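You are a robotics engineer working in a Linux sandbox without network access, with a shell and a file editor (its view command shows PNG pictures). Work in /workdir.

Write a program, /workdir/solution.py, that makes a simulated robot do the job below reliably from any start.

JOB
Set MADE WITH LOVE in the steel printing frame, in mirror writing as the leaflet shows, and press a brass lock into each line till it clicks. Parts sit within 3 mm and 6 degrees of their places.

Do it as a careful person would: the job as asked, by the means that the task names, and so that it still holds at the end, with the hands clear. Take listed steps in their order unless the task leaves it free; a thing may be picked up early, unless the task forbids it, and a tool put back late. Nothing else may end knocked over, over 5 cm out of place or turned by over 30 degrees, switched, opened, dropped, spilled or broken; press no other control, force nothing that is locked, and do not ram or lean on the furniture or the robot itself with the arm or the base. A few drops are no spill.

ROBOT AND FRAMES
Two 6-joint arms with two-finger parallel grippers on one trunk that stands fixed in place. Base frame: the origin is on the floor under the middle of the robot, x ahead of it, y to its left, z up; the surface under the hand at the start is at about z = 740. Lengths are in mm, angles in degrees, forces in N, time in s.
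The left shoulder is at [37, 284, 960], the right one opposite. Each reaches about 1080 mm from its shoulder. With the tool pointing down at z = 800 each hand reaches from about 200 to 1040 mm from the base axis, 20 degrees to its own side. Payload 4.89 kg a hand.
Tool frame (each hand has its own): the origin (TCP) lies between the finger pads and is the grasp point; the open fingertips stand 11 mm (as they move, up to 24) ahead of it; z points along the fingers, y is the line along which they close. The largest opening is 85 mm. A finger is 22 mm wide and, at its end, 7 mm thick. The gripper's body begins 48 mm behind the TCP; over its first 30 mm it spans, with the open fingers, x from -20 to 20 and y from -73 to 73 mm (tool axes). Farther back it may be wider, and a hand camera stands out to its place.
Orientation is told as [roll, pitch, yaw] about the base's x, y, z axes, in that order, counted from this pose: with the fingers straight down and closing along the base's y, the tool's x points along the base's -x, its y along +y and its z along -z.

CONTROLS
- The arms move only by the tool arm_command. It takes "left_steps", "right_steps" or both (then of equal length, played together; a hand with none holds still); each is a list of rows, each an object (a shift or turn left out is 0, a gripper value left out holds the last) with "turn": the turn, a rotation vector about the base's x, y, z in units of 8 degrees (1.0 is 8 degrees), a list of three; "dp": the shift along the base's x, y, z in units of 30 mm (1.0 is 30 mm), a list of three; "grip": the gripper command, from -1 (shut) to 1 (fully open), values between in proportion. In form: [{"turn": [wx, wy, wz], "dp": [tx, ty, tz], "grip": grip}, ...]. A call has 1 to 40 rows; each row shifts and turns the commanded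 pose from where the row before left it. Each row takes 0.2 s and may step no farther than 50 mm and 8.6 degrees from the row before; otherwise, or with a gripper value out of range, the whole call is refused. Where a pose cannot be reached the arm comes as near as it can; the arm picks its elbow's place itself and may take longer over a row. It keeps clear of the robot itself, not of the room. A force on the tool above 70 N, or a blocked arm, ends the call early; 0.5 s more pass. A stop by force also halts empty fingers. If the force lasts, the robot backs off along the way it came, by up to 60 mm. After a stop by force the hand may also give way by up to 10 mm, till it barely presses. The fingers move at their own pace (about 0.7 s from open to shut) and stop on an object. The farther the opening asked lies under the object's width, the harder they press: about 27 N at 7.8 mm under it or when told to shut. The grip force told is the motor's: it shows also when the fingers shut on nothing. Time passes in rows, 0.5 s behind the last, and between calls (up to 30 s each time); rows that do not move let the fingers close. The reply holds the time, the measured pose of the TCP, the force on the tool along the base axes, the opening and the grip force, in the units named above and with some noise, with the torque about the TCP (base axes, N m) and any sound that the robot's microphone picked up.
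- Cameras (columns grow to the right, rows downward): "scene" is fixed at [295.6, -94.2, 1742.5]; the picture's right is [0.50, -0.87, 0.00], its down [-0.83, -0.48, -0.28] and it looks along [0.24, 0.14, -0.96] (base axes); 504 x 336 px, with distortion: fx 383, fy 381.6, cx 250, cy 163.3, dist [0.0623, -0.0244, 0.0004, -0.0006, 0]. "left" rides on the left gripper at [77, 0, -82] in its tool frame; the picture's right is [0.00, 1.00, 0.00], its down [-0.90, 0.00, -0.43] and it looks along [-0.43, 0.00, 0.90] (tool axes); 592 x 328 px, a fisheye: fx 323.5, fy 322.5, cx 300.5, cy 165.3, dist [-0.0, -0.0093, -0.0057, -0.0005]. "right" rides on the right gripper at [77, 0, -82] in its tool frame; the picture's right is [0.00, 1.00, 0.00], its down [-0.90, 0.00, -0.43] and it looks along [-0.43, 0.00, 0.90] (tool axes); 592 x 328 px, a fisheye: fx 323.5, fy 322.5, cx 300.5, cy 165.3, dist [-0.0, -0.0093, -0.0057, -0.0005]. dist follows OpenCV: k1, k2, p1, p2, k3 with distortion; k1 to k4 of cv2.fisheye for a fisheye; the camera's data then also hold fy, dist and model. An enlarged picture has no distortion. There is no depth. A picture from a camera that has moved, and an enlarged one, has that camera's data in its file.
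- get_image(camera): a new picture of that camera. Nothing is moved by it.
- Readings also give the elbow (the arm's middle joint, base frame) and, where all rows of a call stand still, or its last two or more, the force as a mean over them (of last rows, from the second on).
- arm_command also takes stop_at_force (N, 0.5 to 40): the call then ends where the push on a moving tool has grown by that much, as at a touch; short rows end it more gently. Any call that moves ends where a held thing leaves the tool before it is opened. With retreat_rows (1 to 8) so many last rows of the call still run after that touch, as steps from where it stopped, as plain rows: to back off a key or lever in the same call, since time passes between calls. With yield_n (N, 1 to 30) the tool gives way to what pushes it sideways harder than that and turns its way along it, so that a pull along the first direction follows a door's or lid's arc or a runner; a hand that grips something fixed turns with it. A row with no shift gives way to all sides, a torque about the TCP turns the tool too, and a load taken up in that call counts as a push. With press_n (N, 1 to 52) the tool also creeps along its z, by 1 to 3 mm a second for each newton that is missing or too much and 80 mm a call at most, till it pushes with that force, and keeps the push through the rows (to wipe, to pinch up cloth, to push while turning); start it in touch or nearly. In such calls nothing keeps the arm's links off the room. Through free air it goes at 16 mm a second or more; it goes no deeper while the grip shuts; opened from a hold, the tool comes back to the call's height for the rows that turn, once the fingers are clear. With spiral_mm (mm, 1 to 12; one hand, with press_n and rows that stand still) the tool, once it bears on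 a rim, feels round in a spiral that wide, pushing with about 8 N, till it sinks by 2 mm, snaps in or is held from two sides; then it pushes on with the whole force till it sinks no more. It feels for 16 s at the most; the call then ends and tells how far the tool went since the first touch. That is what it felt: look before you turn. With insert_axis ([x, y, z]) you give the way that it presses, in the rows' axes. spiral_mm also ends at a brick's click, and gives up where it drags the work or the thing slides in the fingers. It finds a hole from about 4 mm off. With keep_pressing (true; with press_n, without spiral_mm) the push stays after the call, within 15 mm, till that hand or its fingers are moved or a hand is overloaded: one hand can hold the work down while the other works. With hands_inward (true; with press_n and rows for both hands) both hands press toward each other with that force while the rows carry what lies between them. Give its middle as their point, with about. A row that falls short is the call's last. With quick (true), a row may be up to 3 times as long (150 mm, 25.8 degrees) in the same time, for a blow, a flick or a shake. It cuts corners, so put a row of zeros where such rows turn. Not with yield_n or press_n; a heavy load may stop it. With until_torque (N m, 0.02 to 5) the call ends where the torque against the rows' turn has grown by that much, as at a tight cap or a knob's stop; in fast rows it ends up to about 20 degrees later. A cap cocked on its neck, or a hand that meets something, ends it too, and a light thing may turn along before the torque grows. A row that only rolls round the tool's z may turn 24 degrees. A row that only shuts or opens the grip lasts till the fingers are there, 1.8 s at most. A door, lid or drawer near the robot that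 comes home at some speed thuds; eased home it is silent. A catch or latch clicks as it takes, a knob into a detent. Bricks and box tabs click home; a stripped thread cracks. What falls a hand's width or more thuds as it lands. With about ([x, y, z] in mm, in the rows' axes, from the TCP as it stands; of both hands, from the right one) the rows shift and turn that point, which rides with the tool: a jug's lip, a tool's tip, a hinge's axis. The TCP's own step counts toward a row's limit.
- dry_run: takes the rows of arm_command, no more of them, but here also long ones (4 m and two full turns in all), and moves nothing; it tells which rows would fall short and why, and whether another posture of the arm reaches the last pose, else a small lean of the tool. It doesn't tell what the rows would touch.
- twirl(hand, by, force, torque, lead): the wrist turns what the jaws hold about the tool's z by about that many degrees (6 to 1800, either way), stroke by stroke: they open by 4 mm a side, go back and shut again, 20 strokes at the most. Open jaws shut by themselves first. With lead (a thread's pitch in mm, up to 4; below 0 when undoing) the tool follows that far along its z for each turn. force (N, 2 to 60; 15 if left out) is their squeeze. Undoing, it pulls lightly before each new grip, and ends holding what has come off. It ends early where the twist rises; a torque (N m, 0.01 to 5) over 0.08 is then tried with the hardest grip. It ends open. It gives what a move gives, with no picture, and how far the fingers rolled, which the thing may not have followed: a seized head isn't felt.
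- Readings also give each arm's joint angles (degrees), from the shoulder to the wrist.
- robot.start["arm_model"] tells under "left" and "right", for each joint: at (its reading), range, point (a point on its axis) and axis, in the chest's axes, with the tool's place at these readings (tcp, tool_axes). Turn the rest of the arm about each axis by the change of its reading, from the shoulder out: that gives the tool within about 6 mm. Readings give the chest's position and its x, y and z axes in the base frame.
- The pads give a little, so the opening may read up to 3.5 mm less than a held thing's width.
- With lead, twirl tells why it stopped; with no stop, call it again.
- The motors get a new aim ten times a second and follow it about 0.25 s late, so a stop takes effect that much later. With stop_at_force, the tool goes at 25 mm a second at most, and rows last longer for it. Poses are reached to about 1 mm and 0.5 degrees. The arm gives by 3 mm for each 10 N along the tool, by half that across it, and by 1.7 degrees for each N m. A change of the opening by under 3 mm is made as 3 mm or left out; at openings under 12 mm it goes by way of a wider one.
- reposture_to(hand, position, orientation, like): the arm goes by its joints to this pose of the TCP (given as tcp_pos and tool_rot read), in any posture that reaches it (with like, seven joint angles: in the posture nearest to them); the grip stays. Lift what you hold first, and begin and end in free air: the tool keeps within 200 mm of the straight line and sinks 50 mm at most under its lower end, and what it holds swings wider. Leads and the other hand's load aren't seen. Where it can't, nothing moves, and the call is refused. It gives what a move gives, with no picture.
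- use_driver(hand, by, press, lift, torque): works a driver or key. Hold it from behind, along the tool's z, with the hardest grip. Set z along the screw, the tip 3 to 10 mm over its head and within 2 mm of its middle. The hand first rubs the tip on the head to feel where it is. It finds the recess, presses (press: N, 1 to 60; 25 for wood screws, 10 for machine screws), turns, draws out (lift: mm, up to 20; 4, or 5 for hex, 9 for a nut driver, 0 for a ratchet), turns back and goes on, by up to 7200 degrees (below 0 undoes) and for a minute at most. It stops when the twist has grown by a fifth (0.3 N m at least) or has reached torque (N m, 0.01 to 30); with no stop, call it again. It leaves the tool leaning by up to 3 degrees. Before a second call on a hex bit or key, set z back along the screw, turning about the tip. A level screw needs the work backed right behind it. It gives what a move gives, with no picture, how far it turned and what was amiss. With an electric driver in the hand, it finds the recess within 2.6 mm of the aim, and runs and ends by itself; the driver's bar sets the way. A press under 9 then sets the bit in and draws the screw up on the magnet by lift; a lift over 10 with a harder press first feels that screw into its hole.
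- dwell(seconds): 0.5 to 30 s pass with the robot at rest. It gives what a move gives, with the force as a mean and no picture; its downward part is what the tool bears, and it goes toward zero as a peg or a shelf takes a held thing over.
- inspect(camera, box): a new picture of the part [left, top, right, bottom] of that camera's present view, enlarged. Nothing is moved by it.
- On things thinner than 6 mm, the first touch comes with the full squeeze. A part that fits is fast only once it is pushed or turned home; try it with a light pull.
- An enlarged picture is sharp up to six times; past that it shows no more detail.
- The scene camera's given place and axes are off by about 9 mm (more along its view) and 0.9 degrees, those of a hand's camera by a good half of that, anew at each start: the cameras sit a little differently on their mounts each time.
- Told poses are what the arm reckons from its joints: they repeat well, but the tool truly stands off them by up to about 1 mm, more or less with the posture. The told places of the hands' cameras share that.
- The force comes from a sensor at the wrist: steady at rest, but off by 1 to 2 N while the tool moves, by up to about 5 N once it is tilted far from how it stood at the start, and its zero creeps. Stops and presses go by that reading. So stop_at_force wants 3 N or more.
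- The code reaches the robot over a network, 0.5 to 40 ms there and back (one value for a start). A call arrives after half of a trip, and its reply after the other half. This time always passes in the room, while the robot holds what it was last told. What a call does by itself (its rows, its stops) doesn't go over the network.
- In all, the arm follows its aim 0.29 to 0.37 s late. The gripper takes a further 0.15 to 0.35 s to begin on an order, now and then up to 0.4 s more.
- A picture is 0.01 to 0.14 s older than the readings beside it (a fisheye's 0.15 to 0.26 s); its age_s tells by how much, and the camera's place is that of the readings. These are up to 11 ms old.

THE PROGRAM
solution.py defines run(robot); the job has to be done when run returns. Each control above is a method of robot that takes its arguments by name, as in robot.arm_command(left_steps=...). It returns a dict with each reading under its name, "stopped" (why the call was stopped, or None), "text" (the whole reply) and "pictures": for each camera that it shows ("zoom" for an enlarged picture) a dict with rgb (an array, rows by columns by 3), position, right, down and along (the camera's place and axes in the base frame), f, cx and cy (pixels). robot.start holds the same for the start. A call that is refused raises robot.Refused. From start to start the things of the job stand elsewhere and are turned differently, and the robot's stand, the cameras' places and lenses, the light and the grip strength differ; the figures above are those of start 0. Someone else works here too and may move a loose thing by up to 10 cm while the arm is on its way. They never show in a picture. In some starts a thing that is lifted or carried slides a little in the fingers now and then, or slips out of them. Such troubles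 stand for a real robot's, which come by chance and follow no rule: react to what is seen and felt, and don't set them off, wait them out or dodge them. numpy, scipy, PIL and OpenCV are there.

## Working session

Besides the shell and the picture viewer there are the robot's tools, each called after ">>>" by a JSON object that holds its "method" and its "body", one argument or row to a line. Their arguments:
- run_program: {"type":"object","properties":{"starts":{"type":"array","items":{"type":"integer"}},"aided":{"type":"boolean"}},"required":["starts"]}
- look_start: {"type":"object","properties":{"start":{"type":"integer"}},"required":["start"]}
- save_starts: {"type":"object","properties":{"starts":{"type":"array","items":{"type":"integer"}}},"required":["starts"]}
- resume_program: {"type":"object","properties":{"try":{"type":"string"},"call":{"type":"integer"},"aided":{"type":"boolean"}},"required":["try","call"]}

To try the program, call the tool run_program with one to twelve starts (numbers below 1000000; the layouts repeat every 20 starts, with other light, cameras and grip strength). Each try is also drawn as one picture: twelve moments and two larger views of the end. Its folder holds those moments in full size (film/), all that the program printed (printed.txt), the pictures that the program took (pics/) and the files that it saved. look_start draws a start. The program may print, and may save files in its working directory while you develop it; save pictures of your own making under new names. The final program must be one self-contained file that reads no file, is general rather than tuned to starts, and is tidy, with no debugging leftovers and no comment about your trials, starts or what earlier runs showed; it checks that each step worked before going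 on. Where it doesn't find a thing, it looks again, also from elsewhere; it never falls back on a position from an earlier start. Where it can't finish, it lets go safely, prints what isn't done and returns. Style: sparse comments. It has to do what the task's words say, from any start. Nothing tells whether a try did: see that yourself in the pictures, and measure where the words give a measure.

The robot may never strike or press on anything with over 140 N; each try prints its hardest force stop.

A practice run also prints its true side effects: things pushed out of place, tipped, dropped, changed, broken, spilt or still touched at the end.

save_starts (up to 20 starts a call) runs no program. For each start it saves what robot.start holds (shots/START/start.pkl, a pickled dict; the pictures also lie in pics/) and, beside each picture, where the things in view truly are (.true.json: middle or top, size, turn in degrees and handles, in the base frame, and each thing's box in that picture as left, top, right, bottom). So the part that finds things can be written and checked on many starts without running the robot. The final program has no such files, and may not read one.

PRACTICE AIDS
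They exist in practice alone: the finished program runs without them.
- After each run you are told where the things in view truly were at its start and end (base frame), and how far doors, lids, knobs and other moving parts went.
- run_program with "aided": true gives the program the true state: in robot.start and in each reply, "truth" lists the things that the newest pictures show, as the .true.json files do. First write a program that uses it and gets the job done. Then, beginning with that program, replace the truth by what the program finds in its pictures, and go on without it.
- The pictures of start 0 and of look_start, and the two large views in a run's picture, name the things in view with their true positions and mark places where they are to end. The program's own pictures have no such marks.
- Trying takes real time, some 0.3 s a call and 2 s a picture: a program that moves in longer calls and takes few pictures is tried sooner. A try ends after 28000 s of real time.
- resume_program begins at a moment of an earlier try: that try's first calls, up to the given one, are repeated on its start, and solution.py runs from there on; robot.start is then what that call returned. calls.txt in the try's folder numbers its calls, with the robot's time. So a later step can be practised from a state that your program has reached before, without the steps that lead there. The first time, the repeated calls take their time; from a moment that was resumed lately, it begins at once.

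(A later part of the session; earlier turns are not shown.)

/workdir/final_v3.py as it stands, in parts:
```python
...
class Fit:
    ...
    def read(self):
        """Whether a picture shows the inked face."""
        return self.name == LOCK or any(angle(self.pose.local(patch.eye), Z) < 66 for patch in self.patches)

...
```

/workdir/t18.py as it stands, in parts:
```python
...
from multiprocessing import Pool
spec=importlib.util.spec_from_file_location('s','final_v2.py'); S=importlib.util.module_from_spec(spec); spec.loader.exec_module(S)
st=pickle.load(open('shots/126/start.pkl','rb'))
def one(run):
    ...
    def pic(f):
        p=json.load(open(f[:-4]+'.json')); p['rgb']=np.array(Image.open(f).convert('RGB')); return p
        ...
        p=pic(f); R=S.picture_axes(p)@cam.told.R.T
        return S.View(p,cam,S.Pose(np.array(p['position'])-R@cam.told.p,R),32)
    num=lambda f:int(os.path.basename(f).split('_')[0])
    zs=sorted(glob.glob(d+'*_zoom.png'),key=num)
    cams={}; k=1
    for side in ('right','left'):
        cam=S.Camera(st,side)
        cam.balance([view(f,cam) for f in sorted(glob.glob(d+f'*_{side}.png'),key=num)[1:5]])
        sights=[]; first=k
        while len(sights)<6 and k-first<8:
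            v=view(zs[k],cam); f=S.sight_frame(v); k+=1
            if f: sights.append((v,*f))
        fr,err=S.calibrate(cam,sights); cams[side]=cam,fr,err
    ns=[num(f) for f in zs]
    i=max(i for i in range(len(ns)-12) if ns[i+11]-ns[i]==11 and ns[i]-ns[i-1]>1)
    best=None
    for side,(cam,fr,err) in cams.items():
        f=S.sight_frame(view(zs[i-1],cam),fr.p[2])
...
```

>>> {"method": "run_program", "body": {
  "starts": [903,52302,2003,31107,4411,65013,7714,98015,1216,44417,5518,86419],
  "aided": false
}}

```text
start 903: the program ran to its end; ended at 961 s after 613 calls; force stops 0; side effects: none; picture: runs/019_start903/film.png
truly, at the start (base frame, mm): steel printing frame middle [561.0, 81.0, 747.0], turned -109.0 degrees; letter m block middle [680.0, -190.0, 760.0], turned -42.0 degrees; letter a block middle [520.0, 434.0, 760.0], turned -139.0 degrees; letter d block middle [768.0, 287.0, 760.0], turned 168.0 degrees; letter e block middle [667.0, 289.0, 760.0], turned 11.0 degrees; letter w block middle [785.0, 399.0, 758.0], turned -48.0 degrees; letter i block middle [736.0, -206.0, 760.0], turned -177.0 degrees; letter t block middle [722.0, 274.0, 760.0], turned 80.0 degrees; letter h block middle [611.0, 223.0, 760.0], turned -163.0 degrees; letter l block middle [598.0, -19.0, 748.0], turned -151.0 degrees; letter o block middle [725.0, 173.0, 755.0], turned -32.0 degrees; letter v block middle [566.0, -212.0, 760.0], turned -59.0 degrees; letter e block middle [534.0, -17.0, 752.0], turned 3.0 degrees; brass lock middle [584.0, 303.0, 757.0], turned -159.0 degrees; brass lock middle [639.0, -289.0, 757.0], turned 20.0 degrees; brass lock middle [655.0, -233.0, 757.0], turned -165.0 degrees
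truly, at the end (base frame, mm): steel printing frame middle [560.0, 80.0, 747.0], turned -109.0 degrees; letter m block middle [587.0, 29.0, 758.0], turned -109.0 degrees; letter a block middle [595.0, 52.0, 758.0], turned -109.0 degrees; letter d block middle [602.0, 72.0, 758.0], turned -109.0 degrees; letter e block middle [608.0, 90.0, 758.0], turned -109.0 degrees; letter w block middle [548.0, 45.0, 758.0], turned -109.0 degrees; letter i block middle [555.0, 65.0, 758.0], turned -109.0 degrees; letter t block middle [560.0, 80.0, 758.0], turned -109.0 degrees; letter h block middle [568.0, 101.0, 758.0], turned -109.0 degrees; letter l block middle [506.0, 53.0, 758.0], turned -109.0 degrees; letter o block middle [513.0, 73.0, 758.0], turned 71.0 degrees; letter v block middle [522.0, 98.0, 758.0], turned -109.0 degrees; letter e block middle [529.0, 118.0, 758.0], turned -109.0 degrees; brass lock middle [575.0, 121.0, 756.0], turned -109.0 degrees; brass lock middle [535.0, 135.0, 756.0], turned 71.0 degrees; brass lock middle [614.0, 107.0, 756.0], turned -109.0 degrees
Looking again: the M has slipped out of the fingers.
Looking again: the L has slipped out of the fingers.
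MADE WITH LOVE is set and locked.

start 52302: the program ran to its end; ended at 688 s after 453 calls; force stops 0; side effects: none; picture: runs/019_start52302/film.png
truly, at the start (base frame, mm): steel printing frame middle [690.0, 140.0, 747.0], turned 0.0 degrees; letter m block middle [514.0, -173.0, 760.0], turned -59.0 degrees; letter a block middle [602.0, 350.0, 760.0], turned -152.0 degrees; letter d block middle [764.0, 392.0, 760.0], turned -16.0 degrees; letter e block middle [520.0, 316.0, 760.0], turned 176.0 degrees; letter w block middle [731.0, 449.0, 760.0], turned 84.0 degrees; letter i block middle [544.0, -2.0, 760.0], turned 51.0 degrees; letter t block middle [624.0, 253.0, 760.0], turned 119.0 degrees; letter h block middle [703.0, 340.0, 760.0], turned 86.0 degrees; letter l block middle [624.0, -30.0, 760.0], turned 71.0 degrees; letter o block middle [688.0, 300.0, 760.0], turned 89.0 degrees; letter v block middle [501.0, -37.0, 760.0], turned 13.0 degrees; letter e block middle [544.0, -102.0, 760.0], turned -24.0 degrees; brass lock middle [508.0, 367.0, 757.0], turned -52.0 degrees; brass lock middle [638.0, 23.0, 753.0], turned 156.0 degrees; brass lock middle [699.0, -182.0, 757.0], turned 27.0 degrees
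truly, at the end (base frame, mm): steel printing frame middle [691.0, 140.0, 747.0], turned 0.0 degrees; letter m block middle [730.0, 182.0, 758.0], turned 0.0 degrees; letter a block middle [705.0, 182.0, 758.0], turned 0.0 degrees; letter d block middle [684.0, 182.0, 758.0], turned 0.0 degrees; letter e block middle [666.0, 182.0, 758.0], turned 0.0 degrees; letter w block middle [727.0, 139.0, 758.0], turned 0.0 degrees; letter i block middle [706.0, 140.0, 758.0], turned 0.0 degrees; letter t block middle [690.0, 140.0, 758.0], turned 0.0 degrees; letter h block middle [668.0, 140.0, 758.0], turned 0.0 degrees; letter l block middle [734.0, 98.0, 758.0], turned 0.0 degrees; letter o block middle [712.0, 98.0, 758.0], turned 0.0 degrees; letter v block middle [686.0, 98.0, 758.0], turned 0.0 degrees; letter e block middle [665.0, 98.0, 758.0], turned 0.0 degrees; brass lock middle [647.0, 140.0, 756.0], turned 0.0 degrees; brass lock middle [647.0, 98.0, 756.0], turned 180.0 degrees; brass lock middle [647.0, 182.0, 756.0], turned 0.0 degrees
MADE WITH LOVE is set and locked.

start 2003: the program ran to its end; ended at 866 s after 579 calls; force stops 0; side effects: none; picture: runs/019_start2003/film.png
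truly, at the start (base frame, mm): steel printing frame middle [561.0, 81.0, 747.0], turned -109.0 degrees; letter m block middle [680.0, -190.0, 760.0], turned -42.0 degrees; letter a block middle [520.0, 434.0, 760.0], turned -139.0 degrees; letter d block middle [768.0, 287.0, 760.0], turned 168.0 degrees; letter e block middle [667.0, 289.0, 760.0], turned 11.0 degrees; letter w block middle [785.0, 400.0, 758.0], turned -48.0 degrees; letter i block middle [736.0, -206.0, 760.0], turned -177.0 degrees; letter t block middle [722.0, 274.0, 760.0], turned 80.0 degrees; letter h block middle [611.0, 223.0, 760.0], turned -163.0 degrees; letter l block middle [598.0, -18.0, 748.0], turned -151.0 degrees; letter o block middle [725.0, 173.0, 755.0], turned -32.0 degrees; letter v block middle [566.0, -212.0, 760.0], turned -59.0 degrees; letter e block middle [534.0, -17.0, 752.0], turned 3.0 degrees; brass lock middle [584.0, 303.0, 757.0], turned -159.0 degrees; brass lock middle [639.0, -289.0, 757.0], turned 20.0 degrees; brass lock middle [655.0, -233.0, 757.0], turned -165.0 degrees
truly, at the end (base frame, mm): steel printing frame middle [560.0, 80.0, 747.0], turned -110.0 degrees; letter m block middle [587.0, 30.0, 758.0], turned -110.0 degrees; letter a block middle [595.0, 53.0, 758.0], turned -110.0 degrees; letter d block middle [602.0, 72.0, 758.0], turned -109.0 degrees; letter e block middle [608.0, 90.0, 758.0], turned -110.0 degrees; letter w block middle [548.0, 46.0, 758.0], turned -110.0 degrees; letter i block middle [555.0, 65.0, 758.0], turned -109.0 degrees; letter t block middle [561.0, 81.0, 758.0], turned -109.0 degrees; letter h block middle [568.0, 101.0, 758.0], turned -109.0 degrees; letter l block middle [507.0, 53.0, 758.0], turned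 -109.0 degrees; letter o block middle [514.0, 74.0, 758.0], turned 71.0 degrees; letter v block middle [522.0, 98.0, 758.0], turned -109.0 degrees; letter e block middle [529.0, 118.0, 758.0], turned -109.0 degrees; brass lock middle [535.0, 135.0, 756.0], turned -109.0 degrees; brass lock middle [575.0, 121.0, 756.0], turned 71.0 degrees; brass lock middle [615.0, 107.0, 756.0], turned -110.0 degrees
Looking again: the L has slipped out of the fingers.
Looking again: the lock is not where it was seen.
MADE WITH LOVE is set and locked.

start 31107: the program ran to its end; ended at 838 s after 526 calls; force stops 0; side effects: none; picture: runs/019_start31107/film.png
truly, at the start (base frame, mm): steel printing frame middle [510.0, 65.0, 747.0], turned -18.0 degrees; letter m block middle [690.0, -84.0, 760.0], turned -8.0 degrees; letter a block middle [546.0, 265.0, 760.0], turned -79.0 degrees; letter d block middle [590.0, 299.0, 760.0], turned -110.0 degrees; letter e block middle [648.0, 325.0, 760.0], turned 119.0 degrees; letter w block middle [722.0, 347.0, 760.0], turned -140.0 degrees; letter i block middle [458.0, -63.0, 760.0], turned -89.0 degrees; letter t block middle [556.0, 203.0, 760.0], turned 148.0 degrees; letter h block middle [752.0, 264.0, 755.0], turned 179.0 degrees; letter l block middle [688.0, -164.0, 760.0], turned 147.0 degrees; letter o block middle [719.0, 173.0, 755.0], turned 32.0 degrees; letter v block middle [471.0, -164.0, 760.0], turned 141.0 degrees; letter e block middle [625.0, -257.0, 760.0], turned 123.0 degrees; brass lock middle [698.0, 285.0, 757.0], turned 161.0 degrees; brass lock middle [608.0, -147.0, 757.0], turned 111.0 degrees; brass lock middle [452.0, -271.0, 757.0], turned 18.0 degrees
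truly, at the end (base frame, mm): steel printing frame middle [511.0, 65.0, 747.0], turned -18.0 degrees; letter m block middle [561.0, 94.0, 758.0], turned -18.0 degrees; letter a block middle [538.0, 101.0, 758.0], turned -18.0 degrees; letter d block middle [518.0, 107.0, 758.0], turned -18.0 degrees; letter e block middle [474.0, 33.0, 758.0], turned -18.0 degrees; letter w block middle [546.0, 54.0, 758.0], turned -18.0 degrees; letter i block middle [526.0, 60.0, 758.0], turned -18.0 degrees; letter t block middle [511.0, 65.0, 758.0], turned -18.0 degrees; letter h block middle [490.0, 72.0, 758.0], turned 162.0 degrees; letter l block middle [540.0, 12.0, 758.0], turned -18.0 degrees; letter o block middle [519.0, 19.0, 758.0], turned 162.0 degrees; letter v block middle [495.0, 26.0, 758.0], turned -18.0 degrees; letter e block middle [500.0, 113.0, 758.0], turned -18.0 degrees; brass lock middle [470.0, 78.0, 756.0], turned 162.0 degrees; brass lock middle [482.0, 118.0, 756.0], turned 162.0 degrees; brass lock middle [457.0, 38.0, 756.0], turned -18.0 degrees
Looking again: the E has slipped out of the fingers.
MADE WITH LOVE is set and locked.

start 4411: the program ran to its end; ended at 898 s after 575 calls; force stops 0; side effects: none; picture: runs/019_start4411/film.png
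truly, at the start (base frame, mm): steel printing frame middle [532.0, 124.0, 747.0], turned -59.0 degrees; letter m block middle [474.0, -152.0, 760.0], turned 178.0 degrees; letter a block middle [653.0, 311.0, 760.0], turned -42.0 degrees; letter d block middle [684.0, 489.0, 760.0], turned 59.0 degrees; letter e block middle [703.0, 351.0, 760.0], turned 124.0 degrees; letter w block middle [463.0, 315.0, 760.0], turned 99.0 degrees; letter i block middle [428.0, -56.0, 752.0], turned -92.0 degrees; letter t block middle [485.0, 476.0, 760.0], turned 103.0 degrees; letter h block middle [640.0, 469.0, 760.0], turned 27.0 degrees; letter l block middle [670.0, -149.0, 760.0], turned 118.0 degrees; letter o block middle [516.0, 319.0, 760.0], turned 95.0 degrees; letter v block middle [483.0, -232.0, 760.0], turned 67.0 degrees; letter e block middle [684.0, -190.0, 760.0], turned -16.0 degrees; brass lock middle [687.0, 266.0, 757.0], turned 119.0 degrees; brass lock middle [511.0, -39.0, 757.0], turned -157.0 degrees; brass lock middle [721.0, -178.0, 757.0], turned -25.0 degrees
truly, at the end (base frame, mm): steel printing frame middle [532.0, 124.0, 747.0], turned -59.0 degrees; letter m block middle [589.0, 112.0, 758.0], turned -59.0 degrees; letter a block middle [576.0, 132.0, 758.0], turned -59.0 degrees; letter d block middle [565.0, 151.0, 758.0], turned -59.0 degrees; letter e block middle [484.0, 124.0, 758.0], turned -59.0 degrees; letter w block middle [552.0, 92.0, 758.0], turned -59.0 degrees; letter i block middle [541.0, 110.0, 758.0], turned -59.0 degrees; letter t block middle [532.0, 124.0, 758.0], turned -59.0 degrees; letter h block middle [521.0, 143.0, 758.0], turned -59.0 degrees; letter l block middle [519.0, 65.0, 758.0], turned -59.0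 degrees; letter o block middle [507.0, 83.0, 758.0], turned 121.0 degrees; letter v block middle [495.0, 105.0, 758.0], turned -59.0 degrees; letter e block middle [556.0, 167.0, 758.0], turned -59.0 degrees; brass lock middle [510.0, 161.0, 756.0], turned 121.0 degrees; brass lock middle [546.0, 183.0, 756.0], turned 121.0 degrees; brass lock middle [474.0, 139.0, 756.0], turned -59.0 degrees
Looking again: the W is not where it was seen.
Looking again: the H has slipped out of the fingers.
Looking again: the lock has slipped out of the fingers.
MADE WITH LOVE is set and locked.

start 65013: the program ran to its end; ended at 667 s after 428 calls; force stops 0; side effects: none; picture: runs/019_start65013/film.png
truly, at the start (base frame, mm): steel printing frame middle [672.0, 127.0, 747.0], turned -147.0 degrees; letter m block middle [636.0, -233.0, 760.0], turned -79.0 degrees; letter a block middle [660.0, 340.0, 760.0], turned -77.0 degrees; letter d block middle [794.0, 481.0, 755.0], turned -88.0 degrees; letter e block middle [547.0, 334.0, 760.0], turned -79.0 degrees; letter w block middle [606.0, 324.0, 760.0], turned 33.0 degrees; letter i block middle [788.0, -153.0, 760.0], turned -159.0 degrees; letter t block middle [513.0, 372.0, 760.0], turned 9.0 degrees; letter h block middle [724.0, 391.0, 760.0], turned -75.0 degrees; letter l block middle [523.0, -146.0, 760.0], turned -96.0 degrees; letter o block middle [662.0, 487.0, 760.0], turned -33.0 degrees; letter v block middle [524.0, -193.0, 760.0], turned -174.0 degrees; letter e block middle [707.0, -88.0, 760.0], turned 103.0 degrees; brass lock middle [749.0, 319.0, 757.0], turned -14.0 degrees; brass lock middle [568.0, -83.0, 757.0], turned -105.0 degrees; brass lock middle [613.0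, -30.0, 757.0], turned -53.0 degrees
truly, at the end (base frame, mm): steel printing frame middle [671.0, 126.0, 747.0], turned -147.0 degrees; letter m block middle [661.0, 70.0, 758.0], turned -147.0 degrees; letter a block middle [682.0, 83.0, 758.0], turned -147.0 degrees; letter d block middle [699.0, 95.0, 758.0], turned -147.0 degrees; letter e block middle [669.0, 175.0, 758.0], turned -147.0 degrees; letter w block middle [640.0, 106.0, 758.0], turned -147.0 degrees; letter i block middle [657.0, 118.0, 758.0], turned -147.0 degrees; letter t block middle [671.0, 126.0, 758.0], turned -147.0 degrees; letter h block middle [690.0, 138.0, 758.0], turned 33.0 degrees; letter l block middle [612.0, 138.0, 758.0], turned -147.0 degrees; letter o block middle [630.0, 150.0, 758.0], turned 33.0 degrees; letter v block middle [651.0, 163.0, 758.0], turned -147.0 degrees; letter e block middle [715.0, 105.0, 758.0], turned -147.0 degrees; brass lock middle [685.0, 185.0, 756.0], turned 32.0 degrees; brass lock middle [730.0, 115.0, 756.0], turned -147.0 degrees; brass lock middle [707.0, 150.0, 756.0], turned 33.0 degrees
MADE WITH LOVE is set and locked.

start 7714: the program ran to its end; ended at 889 s after 567 calls; force stops 0; side effects: none; picture: runs/019_start7714/film.png
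truly, at the start (base frame, mm): steel printing frame middle [637.0, 79.0, 747.0], turned 90.0 degrees; letter m block middle [563.0, -15.0, 752.0], turned 163.0 degrees; letter a block middle [437.0, 279.0, 755.0], turned 170.0 degrees; letter d block middle [515.0, 191.0, 760.0], turned 35.0 degrees; letter e block middle [569.0, 339.0, 760.0], turned -21.0 degrees; letter w block middle [626.0, 197.0, 760.0], turned 180.0 degrees; letter i block middle [484.0, -127.0, 760.0], turned 107.0 degrees; letter t block middle [643.0, 364.0, 760.0], turned 150.0 degrees; letter h block middle [743.0, 401.0, 756.0], turned -153.0 degrees; letter l block middle [469.0, -195.0, 760.0], turned 71.0 degrees; letter o block middle [610.0, 249.0, 760.0], turned -4.0 degrees; letter v block middle [702.0, -230.0, 760.0], turned 159.0 degrees; letter e block middle [694.0, -182.0, 760.0], turned -136.0 degrees; brass lock middle [720.0, 239.0, 757.0], turned 153.0 degrees; brass lock middle [583.0, -194.0, 757.0], turned -95.0 degrees; brass lock middle [607.0, -102.0, 757.0], turned -173.0 degrees
truly, at the end (base frame, mm): steel printing frame middle [637.0, 79.0, 747.0], turned 90.0 degrees; letter m block middle [595.0, 118.0, 758.0], turned 90.0 degrees; letter a block middle [595.0, 94.0, 758.0], turned 90.0 degrees; letter d block middle [595.0, 73.0, 758.0], turned 90.0 degrees; letter e block middle [679.0, 54.0, 758.0], turned 90.0 degrees; letter w block middle [637.0, 116.0, 758.0], turned 90.0 degrees; letter i block middle [637.0, 95.0, 758.0], turned -90.0 degrees; letter t block middle [637.0, 79.0, 758.0], turned 90.0 degrees; letter h block middle [637.0, 57.0, 758.0], turned -90.0 degrees; letter l block middle [679.0, 123.0, 758.0], turned 90.0 degrees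; letter o block middle [679.0, 101.0, 758.0], turned 90.0 degrees; letter v block middle [679.0, 75.0, 758.0], turned 90.0 degrees; letter e block middle [595.0, 54.0, 758.0], turned 90.0 degrees; brass lock middle [679.0, 36.0, 756.0], turned -90.0 degrees; brass lock middle [595.0, 36.0, 756.0], turned -90.0 degrees; brass lock middle [637.0, 36.0, 756.0], turned -90.0 degrees
Looking again: the V has slipped out of the fingers.
Looking again: the V has slipped out of the fingers.
MADE WITH LOVE is set and locked.

start 98015: the program ran to its end; ended at 831 s after 529 calls; force stops 0; side effects: none; picture: runs/019_start98015/film.png
truly, at the start (base frame, mm): steel printing frame middle [574.0, 31.0, 747.0], turned -13.0 degrees; letter m block middle [556.0, -338.0, 760.0], turned -129.0 degrees; letter a block middle [736.0, 210.0, 757.0], turned -131.0 degrees; letter d block middle [751.0, 315.0, 750.0], turned 170.0 degrees; letter e block middle [522.0, 319.0, 760.0], turned -176.0 degrees; letter w block middle [706.0, 137.0, 756.0], turned 115.0 degrees; letter i block middle [677.0, -181.0, 760.0], turned -10.0 degrees; letter t block middle [560.0, 252.0, 760.0], turned 169.0 degrees; letter h block middle [601.0, 267.0, 760.0], turned -117.0 degrees; letter l block middle [454.0, -225.0, 760.0], turned 58.0 degrees; letter o block middle [424.0, 243.0, 753.0], turned 168.0 degrees; letter v block middle [541.0, -107.0, 760.0], turned 9.0 degrees; letter e block middle [501.0, -322.0, 760.0], turned 151.0 degrees; brass lock middle [664.0, 380.0, 757.0], turned 154.0 degrees; brass lock middle [720.0, -101.0, 757.0], turned -34.0 degrees; brass lock middle [713.0, -273.0, 757.0], turned 38.0 degrees
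truly, at the end (base frame, mm): steel printing frame middle [575.0, 31.0, 747.0], turned -13.0 degrees; letter m block middle [622.0, 63.0, 758.0], turned -13.0 degrees; letter a block middle [598.0, 68.0, 758.0], turned -13.0 degrees; letter d block middle [578.0, 73.0, 758.0], turned -13.0 degrees; letter e block middle [540.0, -4.0, 758.0], turned -13.0 degrees; letter w block middle [611.0, 23.0, 758.0], turned -13.0 degrees; letter i block middle [590.0, 28.0, 758.0], turned -13.0 degrees; letter t block middle [574.0, 31.0, 758.0], turned -13.0 degrees; letter h block middle [553.0, 36.0, 758.0], turned 167.0 degrees; letter l block middle [607.0, -20.0, 758.0], turned -13.0 degrees; letter o block middle [586.0, -15.0, 758.0], turned 167.0 degrees; letter v block middle [561.0, -9.0, 758.0], turned -13.0 degrees; letter e block middle [560.0, 78.0, 758.0], turned -13.0 degrees; brass lock middle [532.0, 41.0, 756.0], turned 167.0 degrees; brass lock middle [542.0, 82.0, 756.0], turned -13.0 degrees; brass lock middle [522.0, 0.0, 756.0], turned -13.0 degrees
MADE WITH LOVE is set and locked.

start 1216: the program ran to its end; ended at 997 s after 649 calls; force stops 0; side effects: none; picture: runs/019_start1216/film.png
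truly, at the start (base frame, mm): steel printing frame middle [643.0, 111.0, 747.0], turned -90.0 degrees; letter m block middle [674.0, -119.0, 760.0], turned -15.0 degrees; letter a block middle [750.0, 314.0, 760.0], turned -40.0 degrees; letter d block middle [766.0, 228.0, 760.0], turned 175.0 degrees; letter e block middle [751.0, 394.0, 760.0], turned -88.0 degrees; letter w block middle [545.0, 302.0, 760.0], turned -28.0 degrees; letter i block middle [507.0, -152.0, 760.0], turned -93.0 degrees; letter t block middle [533.0, 243.0, 760.0], turned -47.0 degrees; letter h block middle [686.0, 471.0, 760.0], turned -11.0 degrees; letter l block middle [519.0, -38.0, 760.0], turned 53.0 degrees; letter o block middle [623.0, 304.0, 760.0], turned 34.0 degrees; letter v block middle [752.0, -108.0, 760.0], turned -164.0 degrees; letter e block middle [695.0, -216.0, 760.0], turned -52.0 degrees; brass lock middle [484.0, 382.0, 752.0], turned -103.0 degrees; brass lock middle [562.0, -56.0, 757.0], turned -164.0 degrees; brass lock middle [623.0, 7.0, 757.0], turned 1.0 degrees
truly, at the end (base frame, mm): steel printing frame middle [643.0, 109.0, 747.0], turned -90.0 degrees; letter m block middle [685.0, 71.0, 758.0], turned -90.0 degrees; letter a block middle [685.0, 95.0, 758.0], turned -90.0 degrees; letter d block middle [685.0, 116.0, 758.0], turned -90.0 degrees; letter e block middle [685.0, 135.0, 758.0], turned -89.0 degrees; letter w block middle [643.0, 73.0, 758.0], turned -90.0 degrees; letter i block middle [643.0, 94.0, 758.0], turned 91.0 degrees; letter t block middle [643.0, 110.0, 758.0], turned -89.0 degrees; letter h block middle [643.0, 132.0, 758.0], turned -89.0 degrees; letter l block middle [601.0, 66.0, 758.0], turned -90.0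 degrees; letter o block middle [601.0, 88.0, 758.0], turned -90.0 degrees; letter v block middle [601.0, 113.0, 758.0], turned -90.0 degrees; letter e block middle [601.0, 134.0, 758.0], turned -90.0 degrees; brass lock middle [601.0, 153.0, 756.0], turned 90.0 degrees; brass lock middle [643.0, 153.0, 756.0], turned 91.0 degrees; brass lock middle [685.0, 153.0, 756.0], turned -89.0 degrees
Looking again: the M is not where it was seen.
Looking again: the A has slipped out of the fingers.
Looking again: the A has slipped out of the fingers.
MADE WITH LOVE is set and locked.

start 44417: the program ran to its end; ended at 637 s after 436 calls; force stops 0; side effects: none; picture: runs/019_start44417/film.png
truly, at the start (base frame, mm): steel printing frame middle [511.0, 60.0, 747.0], turned -2.0 degrees; letter m block middle [503.0, -276.0, 760.0], turned 21.0 degrees; letter a block middle [647.0, 177.0, 756.0], turned 154.0 degrees; letter d block middle [610.0, 260.0, 760.0], turned -63.0 degrees; letter e block middle [680.0, 245.0, 760.0], turned 103.0 degrees; letter w block middle [724.0, 270.0, 760.0], turned 121.0 degrees; letter i block middle [453.0, -240.0, 760.0], turned -116.0 degrees; letter t block middle [598.0, 437.0, 760.0], turned 40.0 degrees; letter h block middle [602.0, 320.0, 760.0], turned 30.0 degrees; letter l block middle [712.0, -61.0, 760.0], turned -124.0 degrees; letter o block middle [489.0, 179.0, 757.0], turned 58.0 degrees; letter v block middle [628.0, -29.0, 756.0], turned 88.0 degrees; letter e block middle [482.0, -202.0, 760.0], turned 66.0 degrees; brass lock middle [555.0, 228.0, 757.0], turned 2.0 degrees; brass lock middle [713.0, -131.0, 757.0], turned 44.0 degrees; brass lock middle [727.0, -185.0, 757.0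], turned -52.0 degrees
truly, at the end (base frame, mm): steel printing frame middle [512.0, 60.0, 747.0], turned -2.0 degrees; letter m block middle [552.0, 101.0, 758.0], turned -2.0 degrees; letter a block middle [528.0, 102.0, 758.0], turned -2.0 degrees; letter d block middle [507.0, 103.0, 758.0], turned -2.0 degrees; letter e block middle [488.0, 104.0, 758.0], turned -2.0 degrees; letter w block middle [549.0, 59.0, 758.0], turned -2.0 degrees; letter i block middle [528.0, 60.0, 758.0], turned 178.0 degrees; letter t block middle [511.0, 60.0, 758.0], turned -2.0 degrees; letter h block middle [489.0, 62.0, 758.0], turned -2.0 degrees; letter l block middle [553.0, 17.0, 758.0], turned -2.0 degrees; letter o block middle [532.0, 18.0, 758.0], turned -2.0 degrees; letter v block middle [506.0, 19.0, 758.0], turned -2.0 degrees; letter e block middle [485.0, 19.0, 758.0], turned -2.0 degrees; brass lock middle [466.0, 20.0, 756.0], turned -2.0 degrees; brass lock middle [468.0, 62.0, 756.0], turned -2.0 degrees; brass lock middle [470.0, 104.0, 756.0], turned -2.0 degrees
MADE WITH LOVE is set and locked.

start 5518: the program ran to its end; ended at 1081 s after 713 calls; force stops 0; side effects: none; picture: runs/019_start5518/film.png
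truly, at the start (base frame, mm): steel printing frame middle [640.0, 99.0, 747.0], turned -88.0 degrees; letter m block middle [693.0, -43.0, 760.0], turned 111.0 degrees; letter a block middle [653.0, 465.0, 760.0], turned -79.0 degrees; letter d block middle [743.0, 280.0, 760.0], turned 149.0 degrees; letter e block middle [508.0, 320.0, 760.0], turned -87.0 degrees; letter w block middle [540.0, 373.0, 760.0], turned -167.0 degrees; letter i block middle [618.0, -87.0, 760.0], turned 46.0 degrees; letter t block middle [762.0, 359.0, 760.0], turned -83.0 degrees; letter h block middle [747.0, 467.0, 760.0], turned 40.0 degrees; letter l block middle [520.0, 3.0, 760.0], turned 149.0 degrees; letter o block middle [634.0, 228.0, 757.0], turned -45.0 degrees; letter v block middle [762.0, -162.0, 760.0], turned -169.0 degrees; letter e block middle [739.0, -2.0, 760.0], turned -21.0 degrees; brass lock middle [578.0, 309.0, 757.0], turned -10.0 degrees; brass lock middle [558.0, -107.0, 757.0], turned -63.0 degrees; brass lock middle [711.0, -185.0, 757.0], turned 159.0 degrees
truly, at the end (base frame, mm): steel printing frame middle [640.0, 99.0, 747.0], turned -88.0 degrees; letter m block middle [684.0, 61.0, 758.0], turned -88.0 degrees; letter a block middle [683.0, 85.0, 758.0], turned -88.0 degrees; letter d block middle [682.0, 106.0, 758.0], turned -88.0 degrees; letter e block middle [681.0, 125.0, 758.0], turned -88.0 degrees; letter w block middle [642.0, 62.0, 758.0], turned -88.0 degrees; letter i block middle [641.0, 83.0, 758.0], turned -88.0 degrees; letter t block middle [640.0, 99.0, 758.0], turned -88.0 degrees; letter h block middle [640.0, 121.0, 758.0], turned -88.0 degrees; letter l block middle [600.0, 54.0, 758.0], turned -88.0 degrees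; letter o block middle [599.0, 75.0, 758.0], turned -88.0 degrees; letter v block middle [598.0, 101.0, 758.0], turned -88.0 degrees; letter e block middle [597.0, 122.0, 758.0], turned -88.0 degrees; brass lock middle [681.0, 144.0, 756.0], turned -88.0 degrees; brass lock middle [597.0, 141.0, 756.0], turned 92.0 degrees; brass lock middle [639.0, 142.0, 756.0], turned 92.0 degrees
Looking again: the A is not where it was seen.
Looking again: the A has slipped out of the fingers.
Looking again: the lock has slipped out of the fingers.
MADE WITH LOVE is set and locked.

start 86419: the program ran to its end; ended at 1264 s after 802 calls; force stops 0; side effects: none; picture: runs/019_start86419/film.png
truly, at the start (base frame, mm): steel printing frame middle [616.0, -21.0, 747.0], turned -42.0 degrees; letter m block middle [494.0, -129.0, 756.0], turned -95.0 degrees; letter a block middle [706.0, 299.0, 760.0], turned 152.0 degrees; letter d block middle [741.0, 240.0, 756.0], turned -136.0 degrees; letter e block middle [457.0, 136.0, 760.0], turned 51.0 degrees; letter w block middle [526.0, 331.0, 760.0], turned -10.0 degrees; letter i block middle [614.0, -228.0, 760.0], turned 130.0 degrees; letter t block middle [712.0, 171.0, 760.0], turned -136.0 degrees; letter h block middle [623.0, 283.0, 760.0], turned -132.0 degrees; letter l block middle [564.0, -237.0, 760.0], turned 118.0 degrees; letter o block middle [639.0, 152.0, 760.0], turned 108.0 degrees; letter v block middle [454.0, -214.0, 760.0], turned 54.0 degrees; letter e block middle [667.0, -166.0, 760.0], turned 77.0 degrees; brass lock middle [497.0, 105.0, 757.0], turned -101.0 degrees; brass lock middle [530.0, -282.0, 757.0], turned -69.0 degrees; brass lock middle [625.0, -154.0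, 757.0], turned -108.0 degrees
truly, at the end (base frame, mm): steel printing frame middle [617.0, -22.0, 747.0], turned -42.0 degrees; letter m block middle [674.0, -16.0, 758.0], turned -42.0 degrees; letter a block middle [656.0, 0.0, 758.0], turned -42.0 degrees; letter d block middle [640.0, 14.0, 758.0], turned -42.0 degrees; letter e block middle [626.0, 27.0, 758.0], turned -42.0 degrees; letter w block middle [645.0, -46.0, 758.0], turned -42.0 degrees; letter i block middle [629.0, -32.0, 758.0], turned -42.0 degrees; letter t block middle [617.0, -21.0, 758.0], turned -42.0 degrees; letter h block middle [600.0, -6.0, 758.0], turned 138.0 degrees; letter l block middle [622.0, -82.0, 758.0], turned -42.0 degrees; letter o block middle [605.0, -67.0, 758.0], turned 138.0 degrees; letter v block middle [586.0, -50.0, 758.0], turned -42.0 degrees; letter e block middle [570.0, -36.0, 758.0], turned -42.0 degrees; brass lock middle [557.0, -24.0, 756.0], turned -42.0 degrees; brass lock middle [585.0, 7.0, 756.0], turned -41.0 degrees; brass lock middle [612.0, 39.0, 756.0], turned 139.0 degrees
Looking again: the V has slipped out of the fingers.
Looking again: the lock has slipped out of the fingers.
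Looking again: the lock has slipped out of the fingers.
Looking again: the lock is not where it was seen.
MADE WITH LOVE is set and locked.
```

```bash
cd /workdir; python - <<'E'
s=open('t18.py').read()
s=s.replace("final_v2.py","final_v3.py").replace("        sights=[]; first=k\n","        while pic(zs[k])['f']<1100: k+=1\n        sights=[]; first=k\n")
open('t18.py','w').write(s)
E
OMP_NUM_THREADS=1 python t18.py 019
```

```text
019_start1216 l e0.15 s0.64  -0.2  -0.2  -0.2  -0.4 |  -0.1  -0.1  -0.3  -0.2 |   0.3   0.2  -0.0  -0.1 |  -0.5  -0.7  -0.7
019_start2003 l e0.19 s0.62  -0.3  -0.5  -0.4  -0.3 |  -0.1  -0.1  -0.4  -0.4 |  -0.0   0.1  -0.0  -0.3 |  -0.2  -0.7  -0.7
019_start31107 r e0.14 s0.63  -0.3  -0.3  -0.4  -0.1 |  -0.3  -0.4  -0.6  -0.5 |  -0.1   0.1  -0.2  -0.2 |  -1.0  -1.0   0.1
019_start4411 r e0.16 s0.63  -0.3  -0.5  -0.6  -0.2 |  -0.3  -0.3  -0.4  -0.3 |  -0.2  -0.0  -0.3  -0.2 |  -0.8  -1.1  -0.3
019_start44417 l e0.18 s0.63   0.1  -0.1   0.2   0.2 |   0.1   0.2   0.0  -0.1 |   0.2   0.4   0.2   0.3 |  -0.7  -0.6   0.4
019_start52302 r e0.15 s0.61   0.1  -0.1  -0.0   0.4 |   0.1   0.1  -0.1   0.2 |   0.2   0.2   0.3   0.4 |  -0.5  -0.6   0.5
019_start5518 l e0.14 s0.67   0.1   0.1   0.2   0.4 |   0.2   0.3   0.1   0.2 |   0.5   0.5   0.4   0.1 |  -0.2  -0.3  -0.4
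019_start65013 r e0.15 s0.60   0.1  -0.4  -0.7  -0.5 |   0.1  -0.1  -0.3  -0.5 |   0.3   0.3  -0.1  -0.4 |  -1.0  -0.9  -1.0
019_start7714 r e0.16 s0.48   0.2  -0.1  -0.1  -0.1 |  -0.0   0.3   0.1   0.0 |   0.1   0.2   0.0   0.2 |  -0.2  -0.3  -0.2
019_start86419 r e0.15 s0.69   0.4   0.1   0.2   0.5 |   0.2   0.3   0.1   0.1 |   0.3   0.5   0.2  -0.0 |  -0.5  -0.4  -0.5
019_start903 r e0.18 s0.68   0.1  -0.1  -0.0  -0.1 |   0.2   0.2  -0.0   0.2 |   0.4   0.3   0.0  -0.1 |  -0.3  -0.3  -0.3
019_start98015 l e0.18 s0.64   0.4   0.2   0.5   0.6 |   0.4   0.3   0.3   0.2 |   0.6   0.7   0.5   0.5 |  -0.2  -0.1   2.5
```

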